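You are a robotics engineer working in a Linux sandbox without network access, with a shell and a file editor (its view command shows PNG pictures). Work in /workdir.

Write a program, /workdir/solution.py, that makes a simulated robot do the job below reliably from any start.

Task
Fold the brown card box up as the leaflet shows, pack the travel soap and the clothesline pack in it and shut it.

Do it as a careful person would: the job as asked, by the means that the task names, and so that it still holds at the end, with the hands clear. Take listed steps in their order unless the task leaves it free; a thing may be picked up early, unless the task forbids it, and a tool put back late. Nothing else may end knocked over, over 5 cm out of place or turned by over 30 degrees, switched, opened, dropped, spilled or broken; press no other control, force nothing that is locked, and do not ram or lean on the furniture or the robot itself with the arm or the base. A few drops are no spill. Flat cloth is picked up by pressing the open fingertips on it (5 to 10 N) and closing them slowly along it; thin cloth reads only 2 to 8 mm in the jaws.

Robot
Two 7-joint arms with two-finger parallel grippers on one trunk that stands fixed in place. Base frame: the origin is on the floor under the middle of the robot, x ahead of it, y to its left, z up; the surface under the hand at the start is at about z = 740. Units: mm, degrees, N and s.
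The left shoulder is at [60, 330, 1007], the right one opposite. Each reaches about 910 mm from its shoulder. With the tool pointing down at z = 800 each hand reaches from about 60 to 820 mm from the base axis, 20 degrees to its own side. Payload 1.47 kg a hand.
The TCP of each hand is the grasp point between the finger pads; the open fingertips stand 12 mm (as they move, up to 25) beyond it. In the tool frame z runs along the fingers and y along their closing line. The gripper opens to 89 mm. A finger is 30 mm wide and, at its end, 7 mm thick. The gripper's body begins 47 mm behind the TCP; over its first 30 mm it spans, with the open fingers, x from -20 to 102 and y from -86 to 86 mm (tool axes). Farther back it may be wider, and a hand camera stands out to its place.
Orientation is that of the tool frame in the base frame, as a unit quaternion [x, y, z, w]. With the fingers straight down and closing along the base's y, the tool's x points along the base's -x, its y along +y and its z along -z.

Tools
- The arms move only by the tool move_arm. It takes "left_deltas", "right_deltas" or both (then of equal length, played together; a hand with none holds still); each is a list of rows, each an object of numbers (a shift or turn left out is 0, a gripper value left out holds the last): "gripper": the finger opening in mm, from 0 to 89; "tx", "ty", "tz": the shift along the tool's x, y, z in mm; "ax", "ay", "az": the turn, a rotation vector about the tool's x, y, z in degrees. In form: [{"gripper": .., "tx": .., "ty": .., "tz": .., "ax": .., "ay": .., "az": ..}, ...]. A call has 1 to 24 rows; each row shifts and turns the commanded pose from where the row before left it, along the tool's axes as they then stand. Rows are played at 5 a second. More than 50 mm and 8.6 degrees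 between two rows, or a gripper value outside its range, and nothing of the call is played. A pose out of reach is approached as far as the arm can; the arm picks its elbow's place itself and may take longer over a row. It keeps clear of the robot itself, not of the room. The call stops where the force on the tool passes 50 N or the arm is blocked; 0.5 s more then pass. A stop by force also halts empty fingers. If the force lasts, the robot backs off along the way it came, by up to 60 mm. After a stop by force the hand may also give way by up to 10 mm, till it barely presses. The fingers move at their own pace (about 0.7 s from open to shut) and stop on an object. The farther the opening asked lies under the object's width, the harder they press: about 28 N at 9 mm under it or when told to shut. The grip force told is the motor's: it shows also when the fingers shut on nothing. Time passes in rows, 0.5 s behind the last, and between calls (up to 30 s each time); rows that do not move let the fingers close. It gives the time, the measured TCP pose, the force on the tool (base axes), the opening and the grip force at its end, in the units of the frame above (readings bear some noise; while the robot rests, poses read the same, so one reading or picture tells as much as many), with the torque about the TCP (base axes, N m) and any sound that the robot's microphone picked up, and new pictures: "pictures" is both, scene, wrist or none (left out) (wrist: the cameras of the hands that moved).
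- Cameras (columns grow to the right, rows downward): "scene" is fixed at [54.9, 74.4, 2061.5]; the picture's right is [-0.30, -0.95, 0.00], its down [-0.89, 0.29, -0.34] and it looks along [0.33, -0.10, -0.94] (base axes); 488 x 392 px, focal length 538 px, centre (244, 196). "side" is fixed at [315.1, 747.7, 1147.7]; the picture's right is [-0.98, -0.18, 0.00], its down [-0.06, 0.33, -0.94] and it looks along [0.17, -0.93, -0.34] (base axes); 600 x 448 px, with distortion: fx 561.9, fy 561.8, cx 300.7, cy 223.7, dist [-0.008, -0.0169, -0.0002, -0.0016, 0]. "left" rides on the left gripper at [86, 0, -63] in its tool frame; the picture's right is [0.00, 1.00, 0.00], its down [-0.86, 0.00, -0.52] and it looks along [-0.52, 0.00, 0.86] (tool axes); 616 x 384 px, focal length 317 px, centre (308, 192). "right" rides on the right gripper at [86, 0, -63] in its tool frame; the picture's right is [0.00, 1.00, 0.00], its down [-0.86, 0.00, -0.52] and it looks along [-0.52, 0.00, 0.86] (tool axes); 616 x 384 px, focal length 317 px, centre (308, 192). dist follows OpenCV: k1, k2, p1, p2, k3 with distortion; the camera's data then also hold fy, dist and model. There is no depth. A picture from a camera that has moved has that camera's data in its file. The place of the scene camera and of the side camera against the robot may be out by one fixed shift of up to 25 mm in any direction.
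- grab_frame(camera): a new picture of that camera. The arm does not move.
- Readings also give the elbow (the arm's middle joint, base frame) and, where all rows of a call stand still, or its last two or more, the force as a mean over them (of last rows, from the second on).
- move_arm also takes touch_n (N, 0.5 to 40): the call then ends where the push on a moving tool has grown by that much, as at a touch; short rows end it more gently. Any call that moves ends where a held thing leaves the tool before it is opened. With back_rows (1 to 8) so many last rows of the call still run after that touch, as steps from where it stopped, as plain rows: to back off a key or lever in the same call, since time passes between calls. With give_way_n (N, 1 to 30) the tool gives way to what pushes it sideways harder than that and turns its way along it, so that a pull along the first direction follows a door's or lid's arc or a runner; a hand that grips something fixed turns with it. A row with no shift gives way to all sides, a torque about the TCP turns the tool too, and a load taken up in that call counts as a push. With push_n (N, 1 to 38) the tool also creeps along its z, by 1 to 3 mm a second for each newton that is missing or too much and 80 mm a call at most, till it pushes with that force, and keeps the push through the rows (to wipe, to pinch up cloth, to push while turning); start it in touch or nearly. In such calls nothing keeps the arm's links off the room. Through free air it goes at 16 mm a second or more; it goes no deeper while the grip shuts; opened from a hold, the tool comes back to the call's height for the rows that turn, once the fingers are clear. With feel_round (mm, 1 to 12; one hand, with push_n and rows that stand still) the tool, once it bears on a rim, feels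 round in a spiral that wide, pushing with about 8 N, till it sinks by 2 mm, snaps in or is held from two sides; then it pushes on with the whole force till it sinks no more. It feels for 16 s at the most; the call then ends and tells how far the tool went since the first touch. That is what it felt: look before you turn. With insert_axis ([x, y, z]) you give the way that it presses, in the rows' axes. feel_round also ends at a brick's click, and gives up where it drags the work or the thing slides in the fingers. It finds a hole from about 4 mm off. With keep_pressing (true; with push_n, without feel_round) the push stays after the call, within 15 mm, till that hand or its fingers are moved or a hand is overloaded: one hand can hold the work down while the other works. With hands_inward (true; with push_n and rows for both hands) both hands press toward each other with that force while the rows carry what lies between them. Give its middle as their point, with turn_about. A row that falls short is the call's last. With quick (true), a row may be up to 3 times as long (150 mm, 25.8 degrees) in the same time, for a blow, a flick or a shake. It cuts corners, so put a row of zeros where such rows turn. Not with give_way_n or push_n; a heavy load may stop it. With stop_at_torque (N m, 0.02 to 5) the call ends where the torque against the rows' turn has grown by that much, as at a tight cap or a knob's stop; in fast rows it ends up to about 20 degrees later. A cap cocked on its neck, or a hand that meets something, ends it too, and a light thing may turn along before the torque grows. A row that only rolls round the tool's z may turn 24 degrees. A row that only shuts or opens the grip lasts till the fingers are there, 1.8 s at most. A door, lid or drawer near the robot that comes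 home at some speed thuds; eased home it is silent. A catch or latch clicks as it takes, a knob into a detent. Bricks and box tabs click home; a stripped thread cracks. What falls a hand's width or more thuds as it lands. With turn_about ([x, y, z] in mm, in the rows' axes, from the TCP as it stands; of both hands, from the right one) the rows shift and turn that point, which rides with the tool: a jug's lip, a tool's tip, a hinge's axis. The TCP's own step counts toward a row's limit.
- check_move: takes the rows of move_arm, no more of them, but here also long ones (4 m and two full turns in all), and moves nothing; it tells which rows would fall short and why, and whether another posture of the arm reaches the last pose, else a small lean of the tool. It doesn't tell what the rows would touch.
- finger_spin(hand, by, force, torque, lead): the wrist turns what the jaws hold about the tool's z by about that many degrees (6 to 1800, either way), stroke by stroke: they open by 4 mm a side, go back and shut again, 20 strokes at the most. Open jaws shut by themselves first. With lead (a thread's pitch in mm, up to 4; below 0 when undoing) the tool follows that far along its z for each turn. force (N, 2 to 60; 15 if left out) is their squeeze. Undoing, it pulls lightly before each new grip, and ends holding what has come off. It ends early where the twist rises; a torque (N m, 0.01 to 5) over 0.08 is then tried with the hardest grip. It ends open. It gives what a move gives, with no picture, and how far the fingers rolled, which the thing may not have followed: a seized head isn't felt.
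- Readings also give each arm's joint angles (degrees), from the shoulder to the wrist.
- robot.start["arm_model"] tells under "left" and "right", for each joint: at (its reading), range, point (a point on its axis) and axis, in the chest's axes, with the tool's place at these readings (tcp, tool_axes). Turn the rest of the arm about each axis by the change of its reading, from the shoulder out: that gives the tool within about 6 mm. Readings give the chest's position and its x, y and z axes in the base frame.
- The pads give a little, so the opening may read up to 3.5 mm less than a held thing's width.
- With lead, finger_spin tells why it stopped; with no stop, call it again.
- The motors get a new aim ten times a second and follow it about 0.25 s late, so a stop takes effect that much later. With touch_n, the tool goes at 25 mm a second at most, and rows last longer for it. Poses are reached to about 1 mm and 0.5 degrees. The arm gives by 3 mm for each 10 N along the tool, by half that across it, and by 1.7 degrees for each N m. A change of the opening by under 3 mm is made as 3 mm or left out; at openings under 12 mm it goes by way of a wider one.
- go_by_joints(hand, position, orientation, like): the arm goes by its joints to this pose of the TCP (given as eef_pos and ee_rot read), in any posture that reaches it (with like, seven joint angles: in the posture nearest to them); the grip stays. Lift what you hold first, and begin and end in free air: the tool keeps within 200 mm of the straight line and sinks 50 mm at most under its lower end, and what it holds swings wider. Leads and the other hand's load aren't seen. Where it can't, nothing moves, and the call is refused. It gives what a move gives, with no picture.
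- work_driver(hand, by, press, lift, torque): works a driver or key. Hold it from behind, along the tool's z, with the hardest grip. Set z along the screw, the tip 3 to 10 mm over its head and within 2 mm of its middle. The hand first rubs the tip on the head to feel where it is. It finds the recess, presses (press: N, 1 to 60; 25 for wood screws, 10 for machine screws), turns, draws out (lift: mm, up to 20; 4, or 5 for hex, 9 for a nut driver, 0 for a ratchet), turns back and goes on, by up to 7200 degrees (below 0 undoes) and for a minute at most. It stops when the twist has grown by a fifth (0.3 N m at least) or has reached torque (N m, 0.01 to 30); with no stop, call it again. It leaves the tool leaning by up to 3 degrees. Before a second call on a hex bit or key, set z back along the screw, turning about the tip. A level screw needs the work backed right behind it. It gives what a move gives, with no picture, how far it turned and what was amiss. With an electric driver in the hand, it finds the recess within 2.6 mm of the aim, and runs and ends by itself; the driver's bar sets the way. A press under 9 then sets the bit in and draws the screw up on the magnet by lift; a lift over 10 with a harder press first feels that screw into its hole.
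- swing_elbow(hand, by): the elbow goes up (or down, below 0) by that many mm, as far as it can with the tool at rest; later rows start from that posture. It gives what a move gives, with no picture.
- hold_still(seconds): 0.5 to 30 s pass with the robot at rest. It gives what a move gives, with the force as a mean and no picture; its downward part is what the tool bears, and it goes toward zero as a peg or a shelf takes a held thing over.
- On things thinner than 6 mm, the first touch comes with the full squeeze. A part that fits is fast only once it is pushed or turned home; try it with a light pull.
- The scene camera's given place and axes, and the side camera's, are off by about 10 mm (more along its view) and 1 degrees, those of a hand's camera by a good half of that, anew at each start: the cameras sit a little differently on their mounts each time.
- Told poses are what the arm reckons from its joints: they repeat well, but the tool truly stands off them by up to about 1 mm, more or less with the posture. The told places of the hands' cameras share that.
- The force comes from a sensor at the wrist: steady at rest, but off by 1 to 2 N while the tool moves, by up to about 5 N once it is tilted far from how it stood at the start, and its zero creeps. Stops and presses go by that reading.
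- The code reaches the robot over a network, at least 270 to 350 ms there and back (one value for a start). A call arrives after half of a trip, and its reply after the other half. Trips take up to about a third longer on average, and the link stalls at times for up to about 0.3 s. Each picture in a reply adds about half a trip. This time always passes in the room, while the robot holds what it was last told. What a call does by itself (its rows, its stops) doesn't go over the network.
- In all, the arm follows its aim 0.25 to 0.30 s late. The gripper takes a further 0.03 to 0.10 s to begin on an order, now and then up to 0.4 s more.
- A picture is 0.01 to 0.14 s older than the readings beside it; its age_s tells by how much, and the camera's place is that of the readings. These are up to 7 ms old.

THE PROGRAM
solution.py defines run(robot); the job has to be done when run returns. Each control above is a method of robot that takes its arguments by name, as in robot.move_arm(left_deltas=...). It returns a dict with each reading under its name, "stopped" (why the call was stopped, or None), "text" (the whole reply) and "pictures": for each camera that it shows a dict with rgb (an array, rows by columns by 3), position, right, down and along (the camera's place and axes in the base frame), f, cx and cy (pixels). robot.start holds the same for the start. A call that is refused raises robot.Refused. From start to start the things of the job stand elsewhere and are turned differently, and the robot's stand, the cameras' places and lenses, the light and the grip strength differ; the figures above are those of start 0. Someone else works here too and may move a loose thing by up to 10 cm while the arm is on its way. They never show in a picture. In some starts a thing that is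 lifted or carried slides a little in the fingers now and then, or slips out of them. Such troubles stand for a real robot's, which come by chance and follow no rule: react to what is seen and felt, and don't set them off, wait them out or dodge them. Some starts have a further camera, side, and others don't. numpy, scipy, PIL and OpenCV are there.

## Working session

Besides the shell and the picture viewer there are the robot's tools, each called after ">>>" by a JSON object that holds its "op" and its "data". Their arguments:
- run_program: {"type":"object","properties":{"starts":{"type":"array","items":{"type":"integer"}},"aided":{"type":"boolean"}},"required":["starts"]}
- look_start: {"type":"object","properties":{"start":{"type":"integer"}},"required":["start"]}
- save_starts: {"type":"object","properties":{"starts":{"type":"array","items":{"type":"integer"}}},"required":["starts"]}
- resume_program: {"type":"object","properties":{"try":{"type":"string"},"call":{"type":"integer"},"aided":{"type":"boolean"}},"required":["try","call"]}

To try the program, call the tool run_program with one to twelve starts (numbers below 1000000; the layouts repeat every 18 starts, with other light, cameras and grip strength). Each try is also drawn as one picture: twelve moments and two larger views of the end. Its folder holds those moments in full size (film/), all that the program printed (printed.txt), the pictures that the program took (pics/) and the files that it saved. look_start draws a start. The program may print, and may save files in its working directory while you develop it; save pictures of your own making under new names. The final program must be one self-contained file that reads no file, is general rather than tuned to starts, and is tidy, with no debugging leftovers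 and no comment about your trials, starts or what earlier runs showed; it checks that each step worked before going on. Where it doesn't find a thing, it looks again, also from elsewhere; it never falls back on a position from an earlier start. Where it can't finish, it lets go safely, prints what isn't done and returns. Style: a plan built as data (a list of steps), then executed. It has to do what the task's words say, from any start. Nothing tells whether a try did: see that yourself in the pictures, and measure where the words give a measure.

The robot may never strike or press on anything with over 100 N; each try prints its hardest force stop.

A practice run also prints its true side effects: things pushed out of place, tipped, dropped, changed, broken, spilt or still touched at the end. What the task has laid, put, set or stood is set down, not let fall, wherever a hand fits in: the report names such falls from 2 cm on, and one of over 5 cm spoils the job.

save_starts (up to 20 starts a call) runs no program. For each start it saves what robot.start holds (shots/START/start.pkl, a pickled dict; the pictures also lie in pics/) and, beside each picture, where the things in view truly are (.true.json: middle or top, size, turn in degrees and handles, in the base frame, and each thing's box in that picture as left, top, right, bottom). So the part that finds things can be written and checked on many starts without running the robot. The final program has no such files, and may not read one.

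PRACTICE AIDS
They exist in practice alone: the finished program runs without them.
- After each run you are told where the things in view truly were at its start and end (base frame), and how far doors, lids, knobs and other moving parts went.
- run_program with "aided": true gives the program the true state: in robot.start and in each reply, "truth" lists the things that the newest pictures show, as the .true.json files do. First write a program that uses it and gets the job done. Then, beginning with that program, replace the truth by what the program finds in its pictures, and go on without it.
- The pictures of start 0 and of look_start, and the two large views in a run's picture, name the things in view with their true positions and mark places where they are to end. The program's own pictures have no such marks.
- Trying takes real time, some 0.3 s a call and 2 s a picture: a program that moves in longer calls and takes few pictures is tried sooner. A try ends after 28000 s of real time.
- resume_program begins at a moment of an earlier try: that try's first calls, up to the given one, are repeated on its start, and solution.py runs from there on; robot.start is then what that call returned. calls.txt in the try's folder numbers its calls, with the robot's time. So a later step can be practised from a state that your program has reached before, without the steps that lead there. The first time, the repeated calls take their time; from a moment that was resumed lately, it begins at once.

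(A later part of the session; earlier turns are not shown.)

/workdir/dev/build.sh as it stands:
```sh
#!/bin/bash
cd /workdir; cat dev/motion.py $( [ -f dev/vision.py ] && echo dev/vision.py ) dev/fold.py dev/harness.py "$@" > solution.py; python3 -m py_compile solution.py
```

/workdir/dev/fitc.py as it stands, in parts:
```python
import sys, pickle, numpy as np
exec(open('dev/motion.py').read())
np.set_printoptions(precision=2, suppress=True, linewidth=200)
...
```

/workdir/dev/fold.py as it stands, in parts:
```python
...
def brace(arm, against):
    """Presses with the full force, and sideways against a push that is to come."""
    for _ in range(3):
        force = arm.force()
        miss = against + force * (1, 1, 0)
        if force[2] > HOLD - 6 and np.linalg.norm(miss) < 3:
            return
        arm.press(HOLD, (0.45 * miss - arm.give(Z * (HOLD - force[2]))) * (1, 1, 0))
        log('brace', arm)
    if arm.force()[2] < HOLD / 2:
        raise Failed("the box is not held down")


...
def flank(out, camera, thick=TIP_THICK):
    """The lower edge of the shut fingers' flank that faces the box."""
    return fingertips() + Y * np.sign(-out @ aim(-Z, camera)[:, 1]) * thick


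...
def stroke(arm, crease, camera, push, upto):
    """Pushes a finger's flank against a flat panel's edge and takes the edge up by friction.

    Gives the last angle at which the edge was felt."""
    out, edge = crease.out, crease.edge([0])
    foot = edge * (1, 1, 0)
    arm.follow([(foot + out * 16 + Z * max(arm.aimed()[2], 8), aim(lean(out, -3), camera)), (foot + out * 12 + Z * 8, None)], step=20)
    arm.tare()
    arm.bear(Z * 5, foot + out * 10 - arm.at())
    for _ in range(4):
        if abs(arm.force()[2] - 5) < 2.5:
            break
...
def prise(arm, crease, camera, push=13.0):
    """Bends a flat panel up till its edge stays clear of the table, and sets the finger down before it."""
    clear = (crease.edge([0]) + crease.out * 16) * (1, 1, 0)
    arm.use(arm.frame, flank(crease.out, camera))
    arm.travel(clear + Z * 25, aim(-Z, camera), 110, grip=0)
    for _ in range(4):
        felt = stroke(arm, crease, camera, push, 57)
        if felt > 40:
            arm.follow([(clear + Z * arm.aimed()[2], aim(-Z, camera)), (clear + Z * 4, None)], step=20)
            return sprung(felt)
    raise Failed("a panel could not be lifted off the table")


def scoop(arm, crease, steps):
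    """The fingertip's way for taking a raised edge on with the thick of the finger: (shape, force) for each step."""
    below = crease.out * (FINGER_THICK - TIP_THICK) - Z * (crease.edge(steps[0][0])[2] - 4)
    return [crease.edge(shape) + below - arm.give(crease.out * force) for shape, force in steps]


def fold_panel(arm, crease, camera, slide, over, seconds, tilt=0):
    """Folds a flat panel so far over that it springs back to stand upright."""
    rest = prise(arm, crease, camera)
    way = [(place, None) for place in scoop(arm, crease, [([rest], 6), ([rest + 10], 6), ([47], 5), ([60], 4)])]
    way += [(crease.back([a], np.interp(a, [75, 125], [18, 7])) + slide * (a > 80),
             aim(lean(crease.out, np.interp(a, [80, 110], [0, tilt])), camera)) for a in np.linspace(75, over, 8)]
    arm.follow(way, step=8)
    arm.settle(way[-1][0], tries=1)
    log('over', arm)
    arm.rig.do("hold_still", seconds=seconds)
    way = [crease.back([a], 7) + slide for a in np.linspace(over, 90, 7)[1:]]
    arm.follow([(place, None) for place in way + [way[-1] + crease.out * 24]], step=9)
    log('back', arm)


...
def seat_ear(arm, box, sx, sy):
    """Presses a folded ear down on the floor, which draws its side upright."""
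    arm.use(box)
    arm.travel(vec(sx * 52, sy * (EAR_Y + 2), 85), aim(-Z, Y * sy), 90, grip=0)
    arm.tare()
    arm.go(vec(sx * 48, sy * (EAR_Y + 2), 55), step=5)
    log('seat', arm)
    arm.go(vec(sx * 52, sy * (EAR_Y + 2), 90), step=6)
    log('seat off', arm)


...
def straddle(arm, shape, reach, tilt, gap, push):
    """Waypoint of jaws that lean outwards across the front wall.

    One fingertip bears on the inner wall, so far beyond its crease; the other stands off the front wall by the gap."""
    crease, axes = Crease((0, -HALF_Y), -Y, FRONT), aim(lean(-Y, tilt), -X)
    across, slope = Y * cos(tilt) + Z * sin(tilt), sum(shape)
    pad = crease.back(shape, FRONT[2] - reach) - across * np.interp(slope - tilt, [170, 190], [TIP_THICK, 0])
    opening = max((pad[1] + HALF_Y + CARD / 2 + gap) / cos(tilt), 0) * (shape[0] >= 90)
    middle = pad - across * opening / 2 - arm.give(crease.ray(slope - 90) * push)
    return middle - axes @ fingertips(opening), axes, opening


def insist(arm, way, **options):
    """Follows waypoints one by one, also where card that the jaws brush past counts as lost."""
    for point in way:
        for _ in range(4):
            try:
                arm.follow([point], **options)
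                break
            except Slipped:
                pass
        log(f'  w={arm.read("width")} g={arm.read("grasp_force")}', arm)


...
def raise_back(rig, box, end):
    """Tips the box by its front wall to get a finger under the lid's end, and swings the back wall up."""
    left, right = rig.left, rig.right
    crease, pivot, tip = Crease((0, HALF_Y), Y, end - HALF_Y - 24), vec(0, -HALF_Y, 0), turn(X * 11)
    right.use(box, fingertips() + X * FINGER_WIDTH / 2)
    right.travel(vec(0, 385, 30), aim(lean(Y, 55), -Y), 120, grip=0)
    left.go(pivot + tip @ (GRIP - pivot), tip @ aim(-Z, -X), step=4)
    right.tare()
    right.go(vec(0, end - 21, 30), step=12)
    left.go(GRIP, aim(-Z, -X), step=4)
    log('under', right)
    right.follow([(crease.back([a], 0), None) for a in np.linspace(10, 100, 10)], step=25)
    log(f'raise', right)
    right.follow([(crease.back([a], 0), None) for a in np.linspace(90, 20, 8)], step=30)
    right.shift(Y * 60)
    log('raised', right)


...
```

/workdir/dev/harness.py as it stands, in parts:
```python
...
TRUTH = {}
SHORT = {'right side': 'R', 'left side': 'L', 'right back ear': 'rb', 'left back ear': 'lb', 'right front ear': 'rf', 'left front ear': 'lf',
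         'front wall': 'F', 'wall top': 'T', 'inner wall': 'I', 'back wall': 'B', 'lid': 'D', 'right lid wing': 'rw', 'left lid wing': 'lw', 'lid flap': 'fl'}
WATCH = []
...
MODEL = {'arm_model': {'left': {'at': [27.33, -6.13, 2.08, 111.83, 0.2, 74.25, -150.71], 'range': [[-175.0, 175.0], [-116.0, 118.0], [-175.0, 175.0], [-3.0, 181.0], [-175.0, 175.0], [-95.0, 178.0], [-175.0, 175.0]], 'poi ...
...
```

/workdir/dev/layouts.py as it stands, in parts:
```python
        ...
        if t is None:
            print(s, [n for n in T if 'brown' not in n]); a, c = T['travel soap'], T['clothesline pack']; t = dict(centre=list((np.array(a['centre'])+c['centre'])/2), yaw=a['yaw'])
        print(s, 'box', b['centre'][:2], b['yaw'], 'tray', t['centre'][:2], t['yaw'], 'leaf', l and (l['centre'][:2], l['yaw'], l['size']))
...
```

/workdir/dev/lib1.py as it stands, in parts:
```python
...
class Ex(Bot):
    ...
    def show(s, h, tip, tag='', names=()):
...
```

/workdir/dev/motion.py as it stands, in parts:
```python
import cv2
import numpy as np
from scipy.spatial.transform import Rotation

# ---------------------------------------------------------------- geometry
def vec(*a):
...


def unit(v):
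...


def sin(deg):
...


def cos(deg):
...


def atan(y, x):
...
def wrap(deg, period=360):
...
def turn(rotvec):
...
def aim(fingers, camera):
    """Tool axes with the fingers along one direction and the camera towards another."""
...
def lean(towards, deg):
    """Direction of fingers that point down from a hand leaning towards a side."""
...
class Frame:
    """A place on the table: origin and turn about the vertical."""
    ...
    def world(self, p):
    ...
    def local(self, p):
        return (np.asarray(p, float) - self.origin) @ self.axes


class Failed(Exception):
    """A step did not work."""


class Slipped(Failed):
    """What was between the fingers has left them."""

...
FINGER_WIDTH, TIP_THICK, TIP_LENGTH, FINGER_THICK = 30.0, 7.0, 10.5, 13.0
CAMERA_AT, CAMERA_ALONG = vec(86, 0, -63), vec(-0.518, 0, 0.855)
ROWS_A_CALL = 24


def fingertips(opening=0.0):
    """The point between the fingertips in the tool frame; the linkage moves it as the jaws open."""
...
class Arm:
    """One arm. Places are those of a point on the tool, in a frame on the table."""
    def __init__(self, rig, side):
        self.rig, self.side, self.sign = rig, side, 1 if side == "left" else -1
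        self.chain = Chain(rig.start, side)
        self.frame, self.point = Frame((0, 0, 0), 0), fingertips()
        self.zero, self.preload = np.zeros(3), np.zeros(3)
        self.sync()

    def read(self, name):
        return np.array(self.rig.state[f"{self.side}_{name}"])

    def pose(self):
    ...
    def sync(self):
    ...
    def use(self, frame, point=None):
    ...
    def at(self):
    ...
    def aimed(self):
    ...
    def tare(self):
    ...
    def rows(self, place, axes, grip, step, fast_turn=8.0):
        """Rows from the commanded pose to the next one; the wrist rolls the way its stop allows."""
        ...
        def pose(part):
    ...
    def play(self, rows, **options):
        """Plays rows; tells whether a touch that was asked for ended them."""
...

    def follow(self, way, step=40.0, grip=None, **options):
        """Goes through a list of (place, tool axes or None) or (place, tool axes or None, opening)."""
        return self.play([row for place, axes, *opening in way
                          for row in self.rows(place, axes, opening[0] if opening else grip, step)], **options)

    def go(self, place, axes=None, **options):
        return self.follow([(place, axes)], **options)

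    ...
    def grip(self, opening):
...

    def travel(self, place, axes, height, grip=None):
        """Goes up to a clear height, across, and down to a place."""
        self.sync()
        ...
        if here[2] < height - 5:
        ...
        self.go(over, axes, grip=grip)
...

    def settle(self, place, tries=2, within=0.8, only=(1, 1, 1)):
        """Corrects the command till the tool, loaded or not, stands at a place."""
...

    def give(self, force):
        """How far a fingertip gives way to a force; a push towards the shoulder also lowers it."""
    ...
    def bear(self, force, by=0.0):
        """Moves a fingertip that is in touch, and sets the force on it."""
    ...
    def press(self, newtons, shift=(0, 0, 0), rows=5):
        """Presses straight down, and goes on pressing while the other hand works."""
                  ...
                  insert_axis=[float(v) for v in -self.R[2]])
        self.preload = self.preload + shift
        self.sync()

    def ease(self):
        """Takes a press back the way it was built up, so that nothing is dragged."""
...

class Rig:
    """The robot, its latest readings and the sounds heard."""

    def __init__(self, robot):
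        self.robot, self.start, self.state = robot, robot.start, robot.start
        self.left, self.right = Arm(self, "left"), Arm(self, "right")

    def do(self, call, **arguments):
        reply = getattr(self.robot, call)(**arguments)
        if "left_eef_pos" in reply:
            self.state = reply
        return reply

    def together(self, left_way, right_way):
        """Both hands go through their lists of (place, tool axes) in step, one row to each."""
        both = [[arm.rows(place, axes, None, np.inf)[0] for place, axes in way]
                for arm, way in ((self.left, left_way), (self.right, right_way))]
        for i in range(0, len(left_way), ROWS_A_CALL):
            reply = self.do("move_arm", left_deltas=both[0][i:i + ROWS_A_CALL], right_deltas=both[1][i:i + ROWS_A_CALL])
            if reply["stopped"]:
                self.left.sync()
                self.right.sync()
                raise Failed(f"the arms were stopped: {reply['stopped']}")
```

View /workdir/view/a.png

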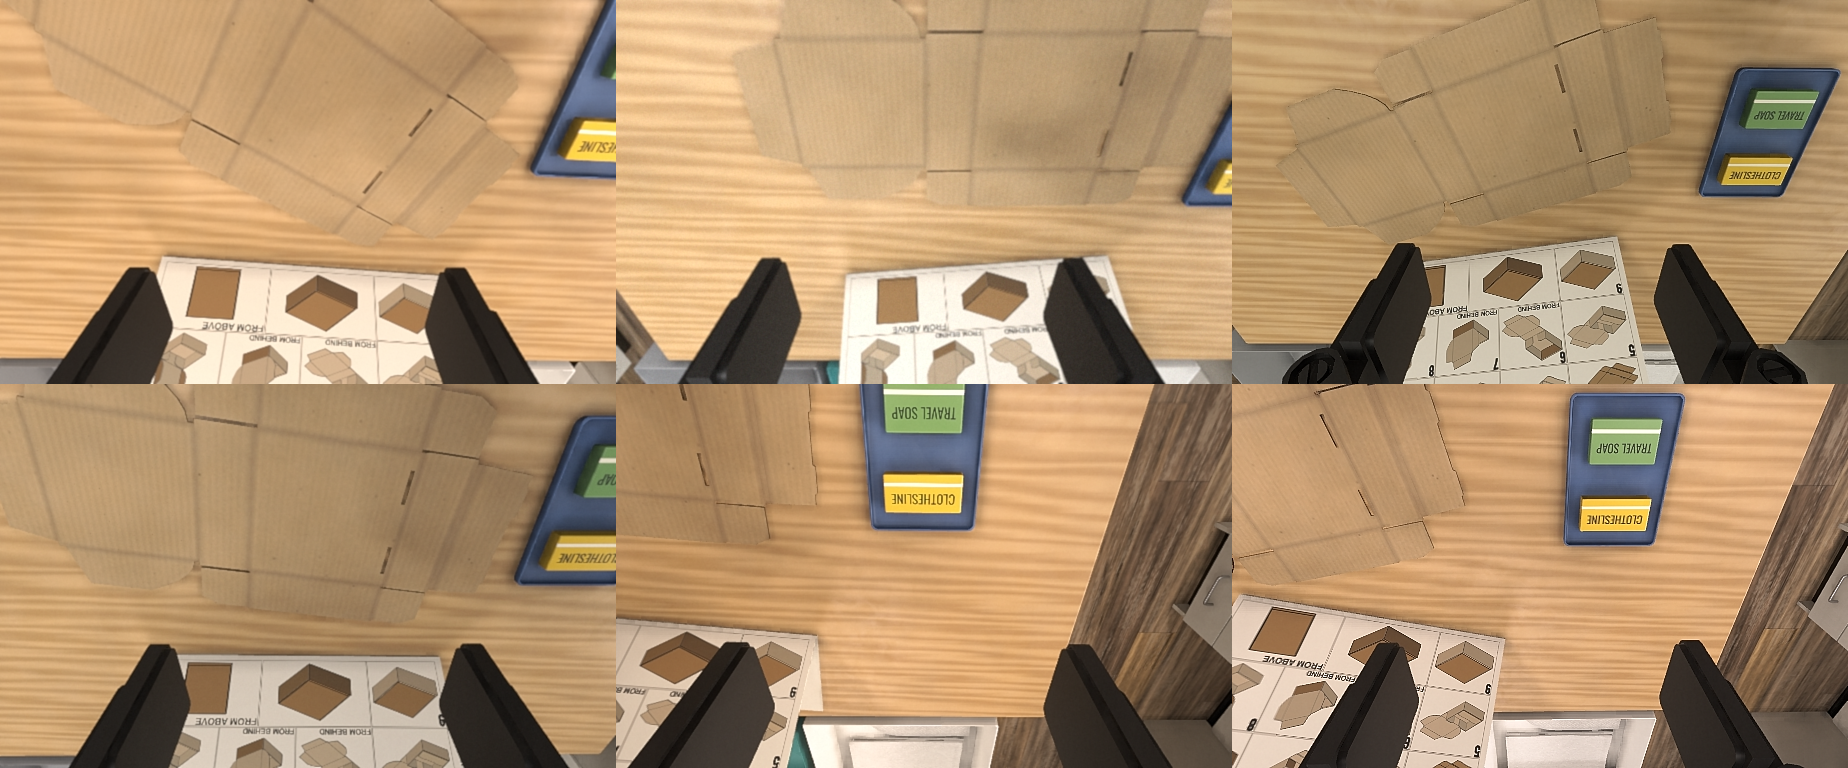

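```bash
cd /workdir && mkdir -p dev/old && mv dev/e?.py dev/t?.py dev/lib1.py dev/fitc.py dev/old/ && cp dev/fold.py dev/motion.py dev/harness.py dev/old/
python3 - <<'E'
s=open('dev/motion.py').read()
s=s.replace('''import cv2
import numpy as np
from scipy.spatial.transform import Rotation
''','''"""Folds the card box as its leaflet shows, packs the soap and the clothesline in it and shuts it."""
from collections import namedtuple

import cv2
import numpy as np
from scipy import ndimage
from scipy.optimize import least_squares, minimize
from scipy.spatial.transform import Rotation
''')
s=s.replace('''        return (np.asarray(p, float) - self.origin) @ self.axes

''','''        return (np.asarray(p, float) - self.origin) @ self.axes

    def moved(self, x, y, yaw):
        return Frame(self.world((x, y, 0)), self.yaw + yaw)

    def near(self, other, mm, deg):
        return np.linalg.norm(self.origin - other.origin) < mm and abs(wrap(self.yaw - other.yaw)) < deg

''')
s=s.replace('''CAMERA_AT, CAMERA_ALONG = vec(86, 0, -63), vec(-0.518, 0, 0.855)
ROWS_A_CALL = 24
''','''WIDE_OPEN, ROWS_A_CALL = 89.0, 24
''')
s=s.replace('''        self.zero, self.preload = np.zeros(3), np.zeros(3)
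        self.sync()

    def read''','''        self.zero, self.preload = np.zeros(3), None
        self.sync()

    def read''')
a=s.index('    def follow(self'); b=s.index('    def go(self')
s=s[:a]+'''    def route(self, way, step, grip=None):
        """Rows through a list of (place, tool axes or None) or (place, tool axes or None, opening)."""
        return [row for place, axes, *opening in way for row in self.rows(place, axes, opening[0] if opening else grip, step)]

    def follow(self, way, step=40.0, grip=None, **options):
        return self.play(self.route(way, step, grip), **options)

    def insist(self, way, step):
        """Follows waypoints one by one, also where card that the jaws brush past counts as lost."""
        for point in way:
            for _ in range(4):
                try:
                    self.follow([point], step)
                    break
                except Slipped:
                    continue

'''+s[b:]
a=s.index('    def travel(self'); b=s.index('    def settle(self')
s=s[:a]+'''    def over(self, place, axes, height, grip=None):
        """Goes up to a clear height and across to stand above a place."""
        self.sync()
        here = self.aimed()
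        if here[2] < height - 5:
            self.go(vec(here[0], here[1], height), step=20)
        self.go(vec(place[0], place[1], max(height, place[2])), axes, grip=grip)

    def travel(self, place, axes, height, grip=None):
        """Goes over a place and feels its way down to it."""
        self.over(place, axes, height, grip)
        self.tare()
        if self.aimed()[2] > place[2] + 1 and self.go(place, step=10, touch_n=6):
            raise Failed(f"the {self.side} hand met something on its way down")

'''+s[b:]
s=s.replace('''        self.preload = self.preload + shift
        self.sync()''','''        self.preload = vec(*shift) + (0 if self.preload is None else self.preload)
        self.sync()''')
s=s.replace('''        self.preload = np.zeros(3)
        self.sync()


class Rig''','''        self.preload = None
        self.sync()


class Rig''')
a=s.index('class Rig')
s=s[:a]+'''class Rig:
    """The robot, its latest readings and the clicks heard so far."""

    def __init__(self, robot):
        self.robot, self.start, self.state, self.clicks = robot, robot.start, robot.start, 0
        self.left, self.right = self.arms = Arm(self, "left"), Arm(self, "right")

    def do(self, call, **arguments):
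        try:
            reply = getattr(self.robot, call)(**arguments)
        except self.robot.Refused as refusal:
            self.left.sync()
            self.right.sync()
            raise Failed(f"the robot refused a call: {refusal}") from refusal
        self.clicks += sum(line.count("click") for line in reply["text"].splitlines() if line.startswith("heard"))
        if "left_eef_pos" in reply:
            self.state = reply
        return reply

    def together(self, ways, step=40.0, grip=None):
        """Both hands go through their waypoints at once."""
        both = [arm.route(way, step, grip) for arm, way in zip(self.arms, ways)]
        count = max(map(len, both))
        left, right = (rows + [{}] * (count - len(rows)) for rows in both)
        for i in range(0, count, ROWS_A_CALL):
            reply = self.do("move_arm", left_deltas=left[i:i + ROWS_A_CALL], right_deltas=right[i:i + ROWS_A_CALL])
            if reply["stopped"] or "out of reach" in reply["text"]:
                self.left.sync()
                self.right.sync()
                raise Failed(f"the arms fell short: {reply['stopped'] or 'out of reach'}")
'''
open('dev/motion.py','w').write(s)
E
cat > dev/box.py <<'E'


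# ---------------------------------------------------------------- the box
# Box frame: origin on the table under the middle of the floor, y towards the lid, z up.

TABLE, CARD = 740.0, 3.0
HALF_X, HALF_Y, SIDE, EAR_Y = 81.5, 86.5, 58.0, 83.3
FRONT = (57.9, 6.8, 56.8)                   # front wall, wall top, inner wall
BACK, LID, FLAP, WING_X, WING = 58.3, 163.0, 48.2, 77.0, 49.5
LID_Y, FLAP_Y = HALF_Y + BACK, HALF_Y + BACK + LID
HANDS = {1: "right", -1: "left"}


class Crease:
    """A level crease, and the panels beyond it as they turn up."""

    def __init__(self, at, out, lengths):
        self.at, self.out, self.lengths = vec(*at, CARD / 2), out, np.atleast_1d(lengths)

    def ray(self, angle):
        return self.out * cos(angle) + Z * sin(angle)

    def edge(self, angles, short=0.0):
        """The last panel's edge, or a place short of it, with the creases at these angles."""
        totals = np.cumsum(angles)
        return self.at + sum(n * self.ray(a) for n, a in zip(self.lengths, totals)) - short * self.ray(totals[-1])

    def back(self, angles, short):
        """A place on the last panel's outer face."""
        return self.edge(angles, short) + CARD / 2 * self.ray(np.sum(angles) - 90)
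E
cat > dev/moves.py <<'E'


# ---------------------------------------------------------------- moves on the card

HOLD = 34.0                     # newtons with which one hand holds the card down
WALL_GRIP = vec(0, -83, 40)     # where the left hand takes the rolled front wall
FRONT_CREASE = Crease((0, -HALF_Y), -Y, FRONT)
LID_CREASE = Crease((0, HALF_Y), Y, (BACK, LID))


def sprung(angle):
    """The angle at which a crease comes to rest after it has been bent so far."""
    return max(0.57 * (angle - 13.5), 0)


def drag(rig, box, goal, spots):
    """Both hands, standing above their spots, press on the flat card and slide it over the table."""
    shift, yaw = box.local(goal.origin), wrap(goal.yaw - box.yaw)
    count = int(np.ceil(max(np.linalg.norm(shift) / 8, abs(yaw) / 2, 1)))
    for arm, (spot, camera) in zip(rig.arms, spots):
        arm.use(box)
        arm.travel(vec(*spot, 14), aim(-Z, camera), 90, grip=0)
    path = [(0, 6), (0, 1), (0, -4), (0, -4)] + [(i / count, -4) for i in range(count + 1)] + [(1, -4), (1, 0), (1, 5), (1, 20)]
    rig.together([[(turn(Z * yaw * part) @ vec(*spot, z) + shift * part, turn(Z * yaw * part) @ aim(-Z, camera))
                   for part, z in path] for spot, camera in spots], step=np.inf)


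def hold_down(arm, box, spot, side, tilt):
    """Sets the shut fingers on the card, the hand leaning to one side, and presses."""
    arm.use(box, fingertips() + X * 12)
    arm.travel(vec(*spot, 14), aim(lean(side, tilt), side), 100, grip=0)
    arm.tare()
    arm.go(vec(*spot, 0), step=4)
    arm.press(14)
    brace(arm, np.zeros(3))


def brace(arm, against):
    """Presses with the full force, and sideways against a push that is to come."""
    for _ in range(3):
        force = arm.force()
        miss = against + force * (1, 1, 0)
        if force[2] > HOLD - 6 and np.linalg.norm(miss) < 3:
            return
        arm.press(HOLD, (0.45 * miss - arm.give(Z * (HOLD - force[2]))) * (1, 1, 0))
    if arm.force()[2] < HOLD / 2:
        raise Failed("the card is not held down")


def flank(out, camera):
    """The lower edge of the shut fingers' flank that faces the box."""
    return fingertips() + Y * np.sign(-out @ aim(-Z, camera)[:, 1]) * TIP_THICK


def stroke(arm, crease, camera, push, upto=57):
    """Pushes a finger's flank against a flat panel's edge and takes the edge up by friction.

    Gives the last angle at which the edge was felt."""
    out, edge = crease.out, crease.edge([0])
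    foot = edge * (1, 1, 0)
    arm.follow([(foot + out * 16 + Z * max(arm.aimed()[2], 8), aim(lean(out, -3), camera)), (foot + out * 12 + Z * 8, None)], step=20)
    arm.tare()
    arm.bear(Z * 5, foot + out * 10 - arm.at())
    for _ in range(4):
        if abs(arm.force()[2] - 5) < 2.5:
            break
        arm.bear(Z * 5)
    arm.bear(Z * 6 + out * 6, out * ((foot - arm.at()) @ out))
    for _ in range(5):
        if np.linalg.norm(arm.force() - Z * 4 - out * push) < 2.5:
            break
        arm.bear(Z * 4 + out * push)
    slack, felt = arm.at() - edge, 0.0
    for _ in range(15):
        chord, force = arm.at() - slack - crease.at, arm.force()
        angle, radius = atan(chord[2], chord @ out), np.hypot(chord[2], chord @ out)
        if force @ out < 1.5:
            break
        felt = angle
        if angle > upto - 6:
            break
        ahead = min(angle + 6 + angle / 3, upto)
        lift = max(-force @ crease.ray(angle + 90), 0)
        arm.bear(push * crease.ray(ahead) - lift * crease.ray(ahead + 90), radius * (crease.ray(ahead) - crease.ray(angle)))
    return felt


def get_under(arm, crease, camera, push, flat):
    """Sets a finger down before a panel's edge; a flat panel is first bent till that edge stays clear of the table."""
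    clear = (crease.edge([0]) + crease.out * 16) * (1, 1, 0)
    arm.use(arm.frame, flank(crease.out, camera))
    arm.travel(clear + Z * (25 if flat else 4), aim(-Z, camera), 100, grip=0)
    if not flat:
        return sprung(57)
    for _ in range(4):
        felt = stroke(arm, crease, camera, push)
        if felt > 40:
            arm.follow([(clear + Z * arm.aimed()[2], aim(-Z, camera)), (clear + Z * 4, None)], step=20)
            return sprung(felt)
    raise Failed("a panel could not be lifted off the table")


def scoop(arm, crease, steps):
    """The fingertip's way for taking a raised edge on with the thick of the finger: (shape, force) for each step."""
    below = crease.out * (FINGER_THICK - TIP_THICK) - Z * (crease.edge(steps[0][0])[2] - 4)
    return [(crease.edge(shape) + below - arm.give(crease.out * force), None) for shape, force in steps]


def fold_panel(arm, crease, camera, slide, over, seconds, tilt, flat):
    """Folds a panel so far over that it springs back to where it is wanted."""
    rest = get_under(arm, crease, camera, 13, flat)
    way = scoop(arm, crease, [([rest], 6), ([rest + 10], 6), ([47], 5), ([60], 4)])
    way += [(crease.back([a], np.interp(a, [75, 125], [18, 7])) + slide * (a > 80),
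             aim(lean(crease.out, np.interp(a, [80, 110], [0, tilt])), camera)) for a in np.linspace(75, over, 8)]
    arm.follow(way, step=8)
    arm.settle(way[-1][0], tries=1)
    arm.rig.do("hold_still", seconds=seconds)
    way = [crease.back([a], 7) + slide for a in np.linspace(over, 90, 7)[1:]]
    arm.follow([(place, None) for place in way + [way[-1] + crease.out * 32]], step=9)


def fold_ear(arm, sx, sy, over):
    """Sweeps an ear of a standing side round its upright crease."""
    hinge = vec(sx * HALF_X, sy * EAR_Y, 0)

    def place(angle, gap=0.0):
        along, normal = vec(-sx * sin(angle), sy * cos(angle), 0), vec(sx * cos(angle), sy * sin(angle), 0)
        corner = vec(sx * FINGER_THICK * np.clip((90 - angle) / 12, -1, 1), sy * FINGER_WIDTH / 2 * np.clip(angle / 12, 0, 1), 0)
        reach = np.interp(angle, [0, 12, 78, 102, 130], [38, 34, 50, 32, 44])
        return hinge + along * reach + normal * (CARD / 2 + gap) + corner + Z * np.interp(angle, [70, 110], [20, 10])

    arm.travel(place(0, 28), aim(lean(Y * sy, 12), Y * sy), 90, grip=0)
    arm.follow([(place(a), None) for a in np.linspace(0, over, 16)], step=8)
    arm.rig.do("hold_still", seconds=5)
    arm.follow([(place(a) * (1, 1, 0) + Z * 10, None) for a in np.linspace(over, 65, 10)[1:]], step=10)


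def seat_ear(arm, sx, sy):
    """Presses a folded ear down on the floor, which draws its side upright."""
    above = vec(sx * 52, sy * (EAR_Y + 2), 90)
    arm.over(above, aim(-Z, Y * sy), 90, grip=0)
    arm.follow([(vec(sx * 48, above[1], 55), None), (above, None)], step=5)


def straddle(arm, shape, reach, gap, push):
    """Waypoint of the tool's centre with the open jaws across the front wall.

    One fingertip bears on the inner wall, so far beyond its crease; the other stands off the front wall by the gap."""
    slope = sum(shape)
    pad = FRONT_CREASE.back(shape, FRONT[2] - reach) - Y * np.interp(slope, [170, 190], [TIP_THICK, 0])
    opening = max(pad[1] + HALF_Y + CARD / 2 + gap, 0)
    return pad - Y * opening / 2 - arm.give(FRONT_CREASE.ray(slope - 90) * push) + fingertips(opening), None, opening


def roll_front(arm, flat):
    """Takes the front wall up, turns the inner wall over the ears and pinches the two together."""
    rest = get_under(arm, Crease((0, -HALF_Y - FRONT[0]), -Y, sum(FRONT[1:])), -X, 9, flat)
    way = scoop(arm, FRONT_CREASE, [((0, 0, rest), 2), ((4, 10, 32), 4), ((14, 13, 38), 4), ((35, 13, 40), 3)])
    way += [(FRONT_CREASE.back(shape, short) - Y * off, None)
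            for shape, short, off in (((55, 12, 40), 18, 3), ((72, 12, 40), 16, 0), ((90, 14, 40), 14, 0))]
    arm.follow(way, step=8)
    arm.use(arm.frame, np.zeros(3))
    here, (place, _, opening) = arm.aimed(), straddle(arm, (90, 14, 40), 42, 14, 0)
    arm.follow([(here + (place - here) * part, None, opening * part) for part in np.linspace(0.25, 1, 7)])
    arm.insist([straddle(arm, shape, reach, gap, 3) for shape, reach, gap in (
        ((90, 25, 45), 41, 14), ((90, 35, 55), 41, 14), ((90, 45, 65), 42, 8),
        ((90, 55, 72), 45, 2), ((90, 65, 75), 49, 1), ((90, 70, 78), 51, 0))], step=6)
    arm.insist([(vec(0, -HALF_Y - CARD / 2 + opening / 2, z) + fingertips(opening), None, opening)
                for opening, z in ((30, 16), (24, 17), (18, 19), (13, 22), (9, 24), (4, 24))], step=6)
    pinched = float(arm.read("width"))
    arm.insist([(arm.aimed() - Z * 8, None)], step=3)
    arm.grip(30)
    arm.insist([(arm.aimed() + Z * 70, None)], step=10)
    return pinched


def press_top(arm, x):
    """Presses the wall top down so that the inner wall's tabs enter their slots; gives the height reached."""
    arm.use(arm.frame)
    arm.travel(vec(x, -81, 70), aim(-Z, -X), 85, grip=0)
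    arm.tare()
    arm.go(vec(x, -81, 63), step=4)
    for force in (6, 14, 22, 30):
        arm.bear(Z * force)
    height = arm.at()[2]
    arm.go(vec(x, -81, 85), step=6)
    return height


def take_wall(arm, box):
    arm.use(box)
    arm.travel(WALL_GRIP, aim(-Z, -X), 90, grip=34)
    arm.grip(2)
    if not 6 < arm.read("width") < 13:
        raise Failed("the front wall is not between the fingers")


def leave_wall(arm):
    arm.grip(34)
    arm.sync()
    arm.shift(Z * 60, step=10)


def raise_back(rig, box, end):
    """Tips the box by its front wall to get a finger under the lid's end, and swings the back wall upright."""
    left, right = rig.arms
    crease, pivot, tip = Crease((0, HALF_Y), Y, end - HALF_Y - 24), vec(0, -HALF_Y, 0), turn(X * 11)
    right.use(box, fingertips() + X * FINGER_WIDTH / 2)
    right.travel(vec(0, 385, 30), aim(lean(Y, 55), -Y), 100, grip=0)
    left.go(pivot + tip @ (WALL_GRIP - pivot), tip @ aim(-Z, -X), step=4)
    right.go(vec(0, end - 21, 30), step=12)
    left.go(WALL_GRIP, aim(-Z, -X), step=4)
    angles = np.r_[np.linspace(10, 100, 10), np.linspace(90, 20, 8)]
    right.follow([(crease.back([a], 0), None) for a in angles] + [(vec(0, 390, 75), None)], step=25)


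def lay_lid(arm, box):
    """Presses the raised lid down on the table."""
    crease = Crease((0, HALF_Y), Y, 140)
    arm.use(box, fingertips() - X * FINGER_WIDTH / 2)
    arm.over(crease.edge([55]), aim(-Z, -Y), 220, grip=0)
    arm.go(crease.edge([55]), step=20)
    arm.follow([(crease.edge([a]) + Z * CARD / 2, None) for a in (45, 35, 25, 15, 5, 0, 10, 25, 40)], step=10)


def corner_hold(gap, back=0.0, opening=70.0):
    """Waypoint of the tool's centre with one fingertip behind the back wall and one on the lid, so many degrees open."""
    rear = vec(0, HALF_Y + CARD / 2 + back, np.interp(gap, [22, 35], [50, 64]))
    front = min((LID_CREASE.back((90, 90 - gap), LID - d) for d in np.arange(30, 100, 0.25)),
                key=lambda p: abs(np.linalg.norm(p - rear) - opening - TIP_THICK / 2))
    across = unit(front - rear)
    axes = aim(lean(Y, atan(across[2], -across[1])), -X)
    return rear + across * opening / 2 - axes @ fingertips(opening), axes, opening


def swing_lid(arm, box):
    """Swings the lid over from behind till its wings have entered the box and the flap hangs before the front wall."""
    arm.use(box)
    arm.travel(vec(0, 370, 45), aim(lean(Y, 65), -X), 150, grip=0)
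    shapes = ((25, 0), (40, 5), (55, 8), (70, 10), (85, 12), (90, 20), (90, 30), (90, 40), (90, 50))
    arm.follow([(vec(0, 260, 45), None)] + [
        (LID_CREASE.back(shape, 40) + LID_CREASE.ray(sum(shape) - 90) * 5, aim(lean(Y, np.interp(sum(shape), [45, 140], [65, 28])), -X))
        for shape in shapes], step=12)
    arm.use(box, np.zeros(3))
    here, (place, axes, opening) = arm.aimed(), corner_hold(35, 8)
    arm.follow([(here + (place - here) * part, axes, opening * part) for part in np.linspace(0.125, 1, 8)])
    arm.insist([corner_hold(gap, back) for gap, back in ((30, 8), (25, 6), (22, 4), (22, 0))], step=4)


def tuck_flap(left, right):
    """The left hand bends the flap in over the front wall while the right one lowers the lid."""
    left.follow([(vec(0, -120, 55), None), (vec(0, -118, 67), aim(lean(-Y, 12), -Y))], step=10)
    left.go(vec(0, -72, 67), step=4)
    right.insist([corner_hold(gap) for gap in (18, 14, 11)], step=3)
    left.follow([(vec(0, -100, 70), None), (vec(0, -110, 110), None)], step=6)
    right.insist([corner_hold(gap) for gap in (6, 2)], step=3)


def press_lid(arm, box):
    """Presses the lid's front level with the walls; tells whether it went there freely."""
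    level = vec(0, -58, CARD + BACK - 0.5)
    arm.use(box)
    arm.over(level, aim(-Z, -X), 110, grip=0)
    arm.tare()
    return not arm.go(level, step=5, touch_n=10)
E
cat > dev/job.py <<'E'


# ---------------------------------------------------------------- the job

GOODS = {"clothesline pack": Goods(size=(90, 45, 17), hue=47, spot=(0, 43)),
         "travel soap": Goods(size=(80, 50, 17), hue=105, spot=(0, -22))}
DRAG_SPOTS = (((0, -175), -Y), ((0, 170), Y))
TRIES = 3


class Job:
    """What is known of the box, and the steps that work on it. Each step looks at what it has done."""

    def __init__(self, robot):
        self.rig = Rig(robot)
        self.left, self.right = self.rig.arms
        self.eyes = Eyes(self.rig)
        self.box, self.table, self.goods = None, None, {}
        self.angles = dict.fromkeys(PANELS, 0.0)
        self.bent = {}

    # ------------------------------------------------------------ looking

    def both_look(self, frame, places, cameras):
        for arm in self.rig.arms:
            arm.use(frame, np.zeros(3))
            arm.sync()
        self.rig.together([[(vec(*arm.aimed()[:2], max(place[2], arm.aimed()[2])), None), (vec(*place), aim(-Z, camera))]
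                           for arm, place, camera in zip(self.rig.arms, places, cameras)], grip=WIDE_OPEN)
        return [self.eyes.take(arm) for arm in self.rig.arms]

    def look(self, arm, place, camera):
        arm.use(self.box, np.zeros(3))
        arm.over(vec(*place), aim(-Z, camera), place[2], grip=WIDE_OPEN)
        return self.eyes.take(arm)

    def observe(self, arm, place, camera, names=()):
        """Measures the box's place and some of its creases; looks again from elsewhere if it does not show."""
        for shift in ((0, 0, 0), (40, 0, 50), (-40, 0, 100)):
            found = fit_box(self.look(arm, vec(*place) + shift, camera), self.box, self.angles, names)
            if found:
                self.box, self.angles = found
                return
        raise Failed("the box is not seen")

    def park(self, arm):
        """Takes a hand out of the other one's way."""
        side = -Y * arm.sign
        arm.use(self.box, np.zeros(3))
        arm.over(vec(0, -190, 220) if arm is self.left else vec(0, 330, 240), aim(-Z, side), 220)

    def expect(self, name, low, high):
        if not low <= self.angles[name] <= high:
            raise Failed(f"the {name} stands at {self.angles[name]:.0f} degrees")

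    # ------------------------------------------------------------ the flat card

    def survey(self):
        base, views = Frame((0, 0, TABLE), 0), []
        for x, z, camera in ((330, 380, -X), (590, 330, X)):
            views += self.both_look(base, ((x, 40, z), (x, -330, z)), (camera, camera))
        self.box = find_card(views)
        self.table = Table(views, self.box)
        self.goods = {name: self.eyes.spot(views, goods) for name, goods in GOODS.items()}

    def see_card(self):
        views = self.both_look(self.box, [(*spot, 240) for spot, _ in DRAG_SPOTS], [camera for _, camera in DRAG_SPOTS])
        self.box = find_card(views)
        return views

    def slide_card(self):
        """Brings the flat card to a free place that both hands reach, and measures the cameras' mounts on it."""
        goal = self.table.room(vec(490, -150), (-185, 160), (-250, 380))
        views = self.see_card()
        for _ in range(4):
            if self.box.near(goal, 12, 3.5):
                break
            drag(self.rig, self.box, goal, DRAG_SPOTS)
            self.box = goal
            views = self.see_card()
        if not self.box.near(goal, 20, 6):
            raise Failed("the card does not follow the hands")
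        for camera in (X, -X):
            views += self.both_look(self.box, [camera * 70 + (0, y, 260) for y in (-90, 210)], (camera, camera))
        self.box = self.eyes.calibrate(views, self.box)

    def hold(self, side, spot, tilt):
        """One hand holds the card down for the other one."""
        holder, worker = self.rig.arms if side == "left" else self.rig.arms[::-1]
        towards = -Y * holder.sign
        for arm in self.rig.arms:
            if arm.preload is not None:
                arm.ease()
        self.park(worker)
        self.observe(holder, (*spot, 200), towards)
        before = self.box
        hold_down(holder, self.box, spot, towards, tilt)
        self.observe_beside(holder)
        if not self.box.near(before, 8, 4):
            raise Failed("the box was moved")

    def observe_beside(self, holder, names=()):
        worker = self.right if holder is self.left else self.left
        self.observe(worker, (0, holder.at()[1] + 100 * holder.sign, 200), Y * holder.sign, names)
        worker.use(self.box)
        return worker

    # ------------------------------------------------------------ folding

    def crease(self, name, crease, camera, slide, over, seconds, tilt, low, high):
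        """Folds a panel over, each time farther, till it comes to rest between two angles."""
        if name in self.bent:
            self.observe_beside(self.left, [name])
            if self.angles[name] > low - 15:
                over = min(self.bent[name] + max(low + 2 - self.angles[name], 0) / 0.57, 172)
        self.bent[name] = over
        if self.angles[name] < low:
            brace(self.left, crease.out * 5)
            self.right.use(self.box)
            fold_panel(self.right, crease, camera, slide, over, seconds, tilt, self.angles[name] < 20)
            self.observe_beside(self.left, [name])
        self.expect(name, low, high)

    def fold_side(self, sx):
        self.crease(f"{HANDS[sx]} side", Crease((sx * HALF_X, -22), X * sx, SIDE), Y, Y * 67, 148, 20, 0, 80, 95)

    def fold_wing(self, sx):
        self.crease(f"{HANDS[sx]} wing", Crease((sx * WING_X, 233), X * sx, WING), Y, Y * 48, 159, 5, 8 - 7 * sx, 89, 105)

    def fold_flap(self):
        self.crease("flap", Crease((0, FLAP_Y), Y, FLAP), -X, 0, 112, 1, 15, 52, 85)

    def fold_ear(self, sx, sy):
        holder, worker = self.rig.arms[::sy]
        name, side = f"{HANDS[sx]} {'back' if sy > 0 else 'front'} ear", f"{HANDS[sx]} side"
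        self.bent[name] = self.bent.get(name, 152) + 5
        worker.use(self.box)
        fold_ear(worker, sx, sy, self.bent[name])
        seat_ear(worker, sx, sy)
        self.observe_beside(holder, [name, side])
        self.expect(name, 76, 95)
        self.expect(side, 82, 95)

    def roll_front(self):
        if "front wall" in self.bent:
            self.observe_beside(self.right, ["front wall", "wall top"])
        self.bent["front wall"] = 90
        brace(self.right, -Y * 5)
        self.left.use(self.box)
        if not 6 < roll_front(self.left, self.angles["front wall"] + self.angles["wall top"] < 15) < 13:
            raise Failed("the inner wall does not lie against the front wall")
        self.angles.update(dict.fromkeys(("front wall", "wall top", "inner wall", "left side", "right side",
                                          "left front ear", "right front ear"), 90.0))

    def lock_front(self):
        self.left.use(self.box)
        heights = [press_top(self.left, x) for x in (40, -40)]
        if not self.rig.clicks and max(heights) > CARD + FRONT[0] + 1:
            raise Failed("the tabs have not clicked home")
        self.observe_beside(self.right, ["front wall"])
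        self.expect("front wall", 85, 95)

    def take_box(self):
        """The left hand takes the box by its front wall and sets it where both hands reach the lid."""
        for arm in self.rig.arms:
            if arm.preload is not None:
                arm.ease()
        self.park(self.right)
        self.observe(self.left, (0, -30, 200), -Y, ["back wall"])
        take_wall(self.left, self.box)
        self.box = self.table.room(vec(490, -20), (-168, 160), (-108, 380))
        self.left.use(self.box)
        self.left.go(WALL_GRIP, aim(-Z, -X), step=10)

    def raise_back(self, end):
        self.take_box()
        raise_back(self.rig, self.box, end)
        self.observe(self.right, (0, 190, 290), Y, ["back wall"])
        self.expect("back wall", 15, 60)
        if end > FLAP_Y:
            lay_lid(self.right, self.box)
            self.observe(self.right, (0, 190, 290), Y, ["back wall"])
            self.expect("back wall", -3, 10)
        leave_wall(self.left)

    # ------------------------------------------------------------ packing and shutting

    def find(self, name, height):
        """Looks for a thing where it was last seen, then around that place."""
        last = self.goods[name] or self.box
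        for x, y, z in ((0, 0, height), (0, 40, 300), (0, 200, 330), (0, -120, 330)):
            self.left.use(Frame(last.origin * (1, 1, 0) + Z * TABLE, 0), np.zeros(3))
            self.left.over(vec(x, y, z), aim(-Z, Y), z, grip=WIDE_OPEN)
            self.goods[name] = self.eyes.measure(self.eyes.take(self.left), GOODS[name])
            if self.goods[name]:
                return self.goods[name]
        raise Failed(f"the {name} is not seen")

    def packed(self, name):
        thing, (length, width, _) = self.goods[name], GOODS[name].size
        corners = self.box.local(thing.world([(x * length / 2, y * width / 2, 0) for x in (1, -1) for y in (1, -1)]))
        return np.all(np.abs(corners[:, :2] - (0, 3)) < 68)

    def pack(self, name):
        arm, goods = self.left, GOODS[name]
        width = goods.size[1]
        self.find(name, 200)
        if self.packed(name):
            return
        thing = self.find(name, 110)
        arm.use(thing, fingertips(width))
        camera = X * np.sign(thing.axes[:, 0] @ (1, 1, 0))
        arm.travel(Z * 5, aim(-Z, camera), 70, grip=width + 20)
        arm.grip(width - 4)
        self.holding(name)
        arm.shift(Z * 70, step=15)
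        self.holding(name)
        self.observe(self.right, (0, 230, 290), Y, ["back wall"])
        arm.use(self.box, fingertips(width))
        arm.travel(vec(*goods.spot, 22), aim(-Z, -X), 80)
        self.holding(name)
        arm.go(vec(*goods.spot, CARD + 4), step=4, touch_n=3)
        arm.grip(width + 7)
        arm.shift(Z * 80, step=15)
        self.goods[name] = self.box.moved(*goods.spot, 0)
        self.find(name, 200)
        if not self.packed(name):
            raise Failed(f"the {name} does not lie in the box")

    def holding(self, name):
        if abs(self.left.read("width") - GOODS[name].size[1] + 1) > 2.5 or self.left.read("grasp_force") < 3:
            raise Slipped(f"the {name} is not between the fingers")

    def shut(self):
        self.park(self.right)
        self.observe(self.left, (0, -30, 220), -Y, ["back wall"])
        self.left.use(self.box, fingertips(50) - X * FINGER_WIDTH / 2)
        self.left.travel(vec(0, -110, 50), aim(lean(-Y, 35), -Y), 110, grip=50)
        self.left.go(vec(0, -89, 50), step=6)
        swing_lid(self.right, self.box)
        tuck_flap(self.left, self.right)
        level = press_lid(self.left, self.box)
        self.right.insist([(self.right.aimed() + by, None) for by in (vec(0, 6, 6), vec(0, 20, 40))], step=6)
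        self.left.shift(Z * 25, step=5)
        if not level:
            raise Failed("the flap has not entered the box")
        self.angles.update(dict.fromkeys(("back wall", "lid", "flap", "left back ear", "right back ear"), 90.0))
        self.park(self.right)
        self.observe(self.left, (0, -110, 160), -Y, ["lid"])
        self.expect("lid", 86, 96)
        self.park(self.left)

    # ------------------------------------------------------------ after a failure

    def back_off(self, keep_hold):
        """Lets go of the work and lifts the hands; a hand that holds the card down may stay."""
        for arm in self.rig.arms:
            arm.use(self.box or Frame((0, 0, TABLE), 0))
            arm.sync()
            if arm.preload is not None:
                if keep_hold:
                    continue
                arm.ease()
            if arm.read("grasp_force") > 3 and arm.read("width") > 4:
                arm.grip(min(arm.read("width") + 10, WIDE_OPEN))
            if arm.aimed()[2] < 150:
                arm.insist([(arm.aimed() * (1, 1, 0) + Z * 150, None)], step=8)


Step = namedtuple("Step", "text action arguments", defaults=[()])


def build_plan():
    """The leaflet's steps in their order, then the packing and the shutting."""
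    sides = (1, -1)
    return [
        Step("find the card, the goods and the free table", Job.survey),
        Step("slide the card into reach of both hands", Job.slide_card),
        Step("hold the floor down with the left hand", Job.hold, ("left", (0, -30), 25)),
        *(Step(f"fold the {HANDS[sx]} side up", Job.fold_side, (sx,)) for sx in sides),
        *(Step(f"fold the {HANDS[sx]} back ear in", Job.fold_ear, (sx, 1)) for sx in sides[::-1]),
        Step("hold the floor down with the right hand", Job.hold, ("right", (0, 40), 20)),
        *(Step(f"fold the {HANDS[sx]} front ear in", Job.fold_ear, (sx, -1)) for sx in sides[::-1]),
        Step("roll the front wall over the ears", Job.roll_front),
        Step("press the inner wall's tabs home", Job.lock_front),
        Step("fold the back wall up", Job.raise_back, (FLAP_Y + FLAP,)),
        Step("hold the lid down with the left hand", Job.hold, ("left", (0, 225), 25)),
        *(Step(f"fold the lid's {HANDS[sx]} wing", Job.fold_wing, (sx,)) for sx in sides),
        Step("fold the lid's flap", Job.fold_flap),
        Step("raise the back wall and the lid", Job.raise_back, (FLAP_Y,)),
        *(Step(f"pack the {name}", Job.pack, (name,)) for name in GOODS),
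        Step("shut the lid", Job.shut),
    ]


def attempt(job, step):
    """Carries a step out, again after a failure; tells whether it worked."""
    for left in range(TRIES - 1, -1, -1):
        try:
            step.action(job, *step.arguments)
            return True
        except Failed as failure:
            print(f"{step.text}: {failure}")
        try:
            job.back_off(keep_hold=left > 0)
        except Failed as failure:
            print(f"backing off: {failure}")
    return False


def run(robot):
    job, plan = Job(robot), build_plan()
    for done, step in enumerate(plan):
        if not attempt(job, step):
            print("Not done:", "; ".join(step.text for step in plan[done:]))
            return
    print("The box is folded, packed and shut.")
E
cat > dev/vision.py <<'E'

PANELS = ["right side", "left side", "right back ear", "left back ear", "right front ear", "left front ear", "front wall", "wall top",
          "inner wall", "back wall", "lid", "right wing", "left wing", "flap"]
Goods = namedtuple("Goods", "size hue spot")
class Eyes:
    def __init__(self, rig): self.rig = rig
    def take(self, arm):
        return self.rig.do("grab_frame", camera=arm.side)["pictures"][arm.side]
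    def calibrate(self, views, box): return true_box()
    def spot(self, views, goods): return self.measure(None, goods)
    def measure(self, view, goods):
        t = TRUTH[[k for k, v in GOODS.items() if v is goods][0]]
        return Frame((*t['centre'][:2], t['foot_top_z'][0]), t['yaw'])
def find_card(views): return true_box()
def fit_box(view, box, angles, names):
    return true_box(), dict(angles, **{n: TRUTH[SHORT[n]]['now'] for n in names})
class Table:
    def __init__(self, views, box): self.tray = TRUTH['blue goods tray']
    def room(self, wish, xs, ys):
        tx, ty = self.tray['centre'][:2]; a = self.tray['yaw']
        half = 65*abs(sin(a)) + 95*abs(cos(a))
        return Frame((np.clip(wish[0], tx - 170 + xs[1], tx + 220 + xs[0]), min(wish[1], ty - half + ys[0]), TABLE), 180)
E
python3 - <<'E'
old=open('/workdir/dev/old/harness.py').read()
model=[l for l in old.split('\n') if l.startswith('MODEL')][0]
open('/workdir/dev/harness.py','w').write('''

import pickle, time, copy
T0 = time.time()
np.set_printoptions(precision=1, suppress=True, linewidth=220)
TRUTH, FRESH, NCALL, SHOTS, STEP = {}, set(), [0], [], ['']
SHORT = {'right side': 'R', 'left side': 'L', 'right back ear': 'rb', 'left back ear': 'lb', 'right front ear': 'rf', 'left front ear': 'lf',
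         'front wall': 'F', 'wall top': 'T', 'inner wall': 'I', 'back wall': 'B', 'lid': 'D', 'right lid wing': 'rw', 'left lid wing': 'lw', 'lid flap': 'fl',
         'right wing': 'rw', 'left wing': 'lw', 'flap': 'fl'}
LOGF, CALLF = open('log.txt', 'w'), open('trace.txt', 'w')
_print = print
def print(*a):
    _print(*a); note(*a)
def note(*a):
    _print(*a, file=LOGF); LOGF.flush(); _print('#', *a, file=CALLF); CALLF.flush()
def take_truth(r):
    t = r.get('truth')
    if t:
        if isinstance(t, dict): t = t.get('things', t)
        FRESH.clear()
        for x in t:
            n = x['name'].replace('brown card box ', ''); n = SHORT.get(n, n); TRUTH[n] = x; FRESH.add(n)
def true_box():
    b = TRUTH['brown card box']
    return Frame(vec(*b['centre'][:2], 740), b['yaw'])
def angles():
    b = TRUTH.get('brown card box')
    if not b: return ''
    return ' '.join(f"{n}{'=' if n in FRESH else '~'}{TRUTH[n]['now']:.0f}" for n in dict.fromkeys(SHORT.values()) if n in TRUTH and abs(TRUTH[n]['now']) > 1.5) + f" box {b['centre'][0]:.0f},{b['centre'][1]:.0f},{b['yaw']:.0f}" + (f" tilt {b['tilt']}" if b['tilt'] else '')
_do = Rig.do
def do(self, call, **a):
    r = _do(self, call, **a); take_truth(r); NCALL[0] += 1
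    arms = [m for m in self.arms if m.side + '_deltas' in a]
    _print(NCALL[0], call[:4], [k for k in a if 'deltas' not in k] or '', *[f"{m.side[0]} {m.at()} d{m.aimed() - m.at()} F{m.force()} w{m.read('width')} q4={m.read('joint angles')[3]:.0f} q7={m.read('joint angles')[6]:.0f}" for m in arms], angles(), file=CALLF)
    for ln in r['text'].split('\\n'):
        if not any(ln.startswith(k) for k in ('time_s', 'left_', 'right_', 'chest', 'taken', 'pictures', 'right joints', 'left joints')):
            note('   >>', NCALL[0], ln[:200])
    if call == 'grab_frame':
        m = getattr(self, a['camera'], None); p = dict(r['pictures'][a['camera']]); p['rgb'] = cv2.imencode('.png', p['rgb'])[1]
        SHOTS.append(dict(call=NCALL[0], step=STEP[0], side=a['camera'], picture=p, pose=m.pose() if m else None, truth=copy.deepcopy(TRUTH), fresh=set(FRESH),
                          box=(JOB[0].box.origin, JOB[0].box.yaw) if JOB[0].box else None, angles=dict(JOB[0].angles), state={k: v for k, v in self.state.items() if k.startswith(('left_', 'right_'))}))
    return r
Rig.do = do
JOB = [None]
_attempt = attempt
def attempt(job, step):
    JOB[0], STEP[0] = job, step.text
    note('##', step.text, '| call', NCALL[0], 't', round(job.rig.state['time_s']), '|', angles())
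    try:
        return _attempt(job, step)
    finally:
        pickle.dump(SHOTS, open('shots.pkl', 'wb'))
        pickle.dump(dict(box=(job.box.origin, job.box.yaw) if job.box else None), open('state.pkl', 'wb'))
_run = run
def run(robot):
    if 'arm_model' not in robot.start: robot.start.update(MODEL)
    take_truth(robot.start)
    _run(robot)
    note('## end | call', NCALL[0], 'real', round(time.time() - T0), '|', angles())
'''+model+'\n')
open('/workdir/dev/build.sh','w').write('''#!/bin/bash
cd /workdir; cat dev/motion.py dev/box.py ${VISION:-dev/vision.py} dev/moves.py dev/job.py "$@" > solution.py; python3 -m py_compile solution.py
''')
E
cp dev/vision.py dev/vision_truth.py; rm dev/fold.py; dev/build.sh dev/harness.py && python3 -m pyflakes solution.py 2>&1 | head
```

```text
python3.13: No module named pyflakes
```

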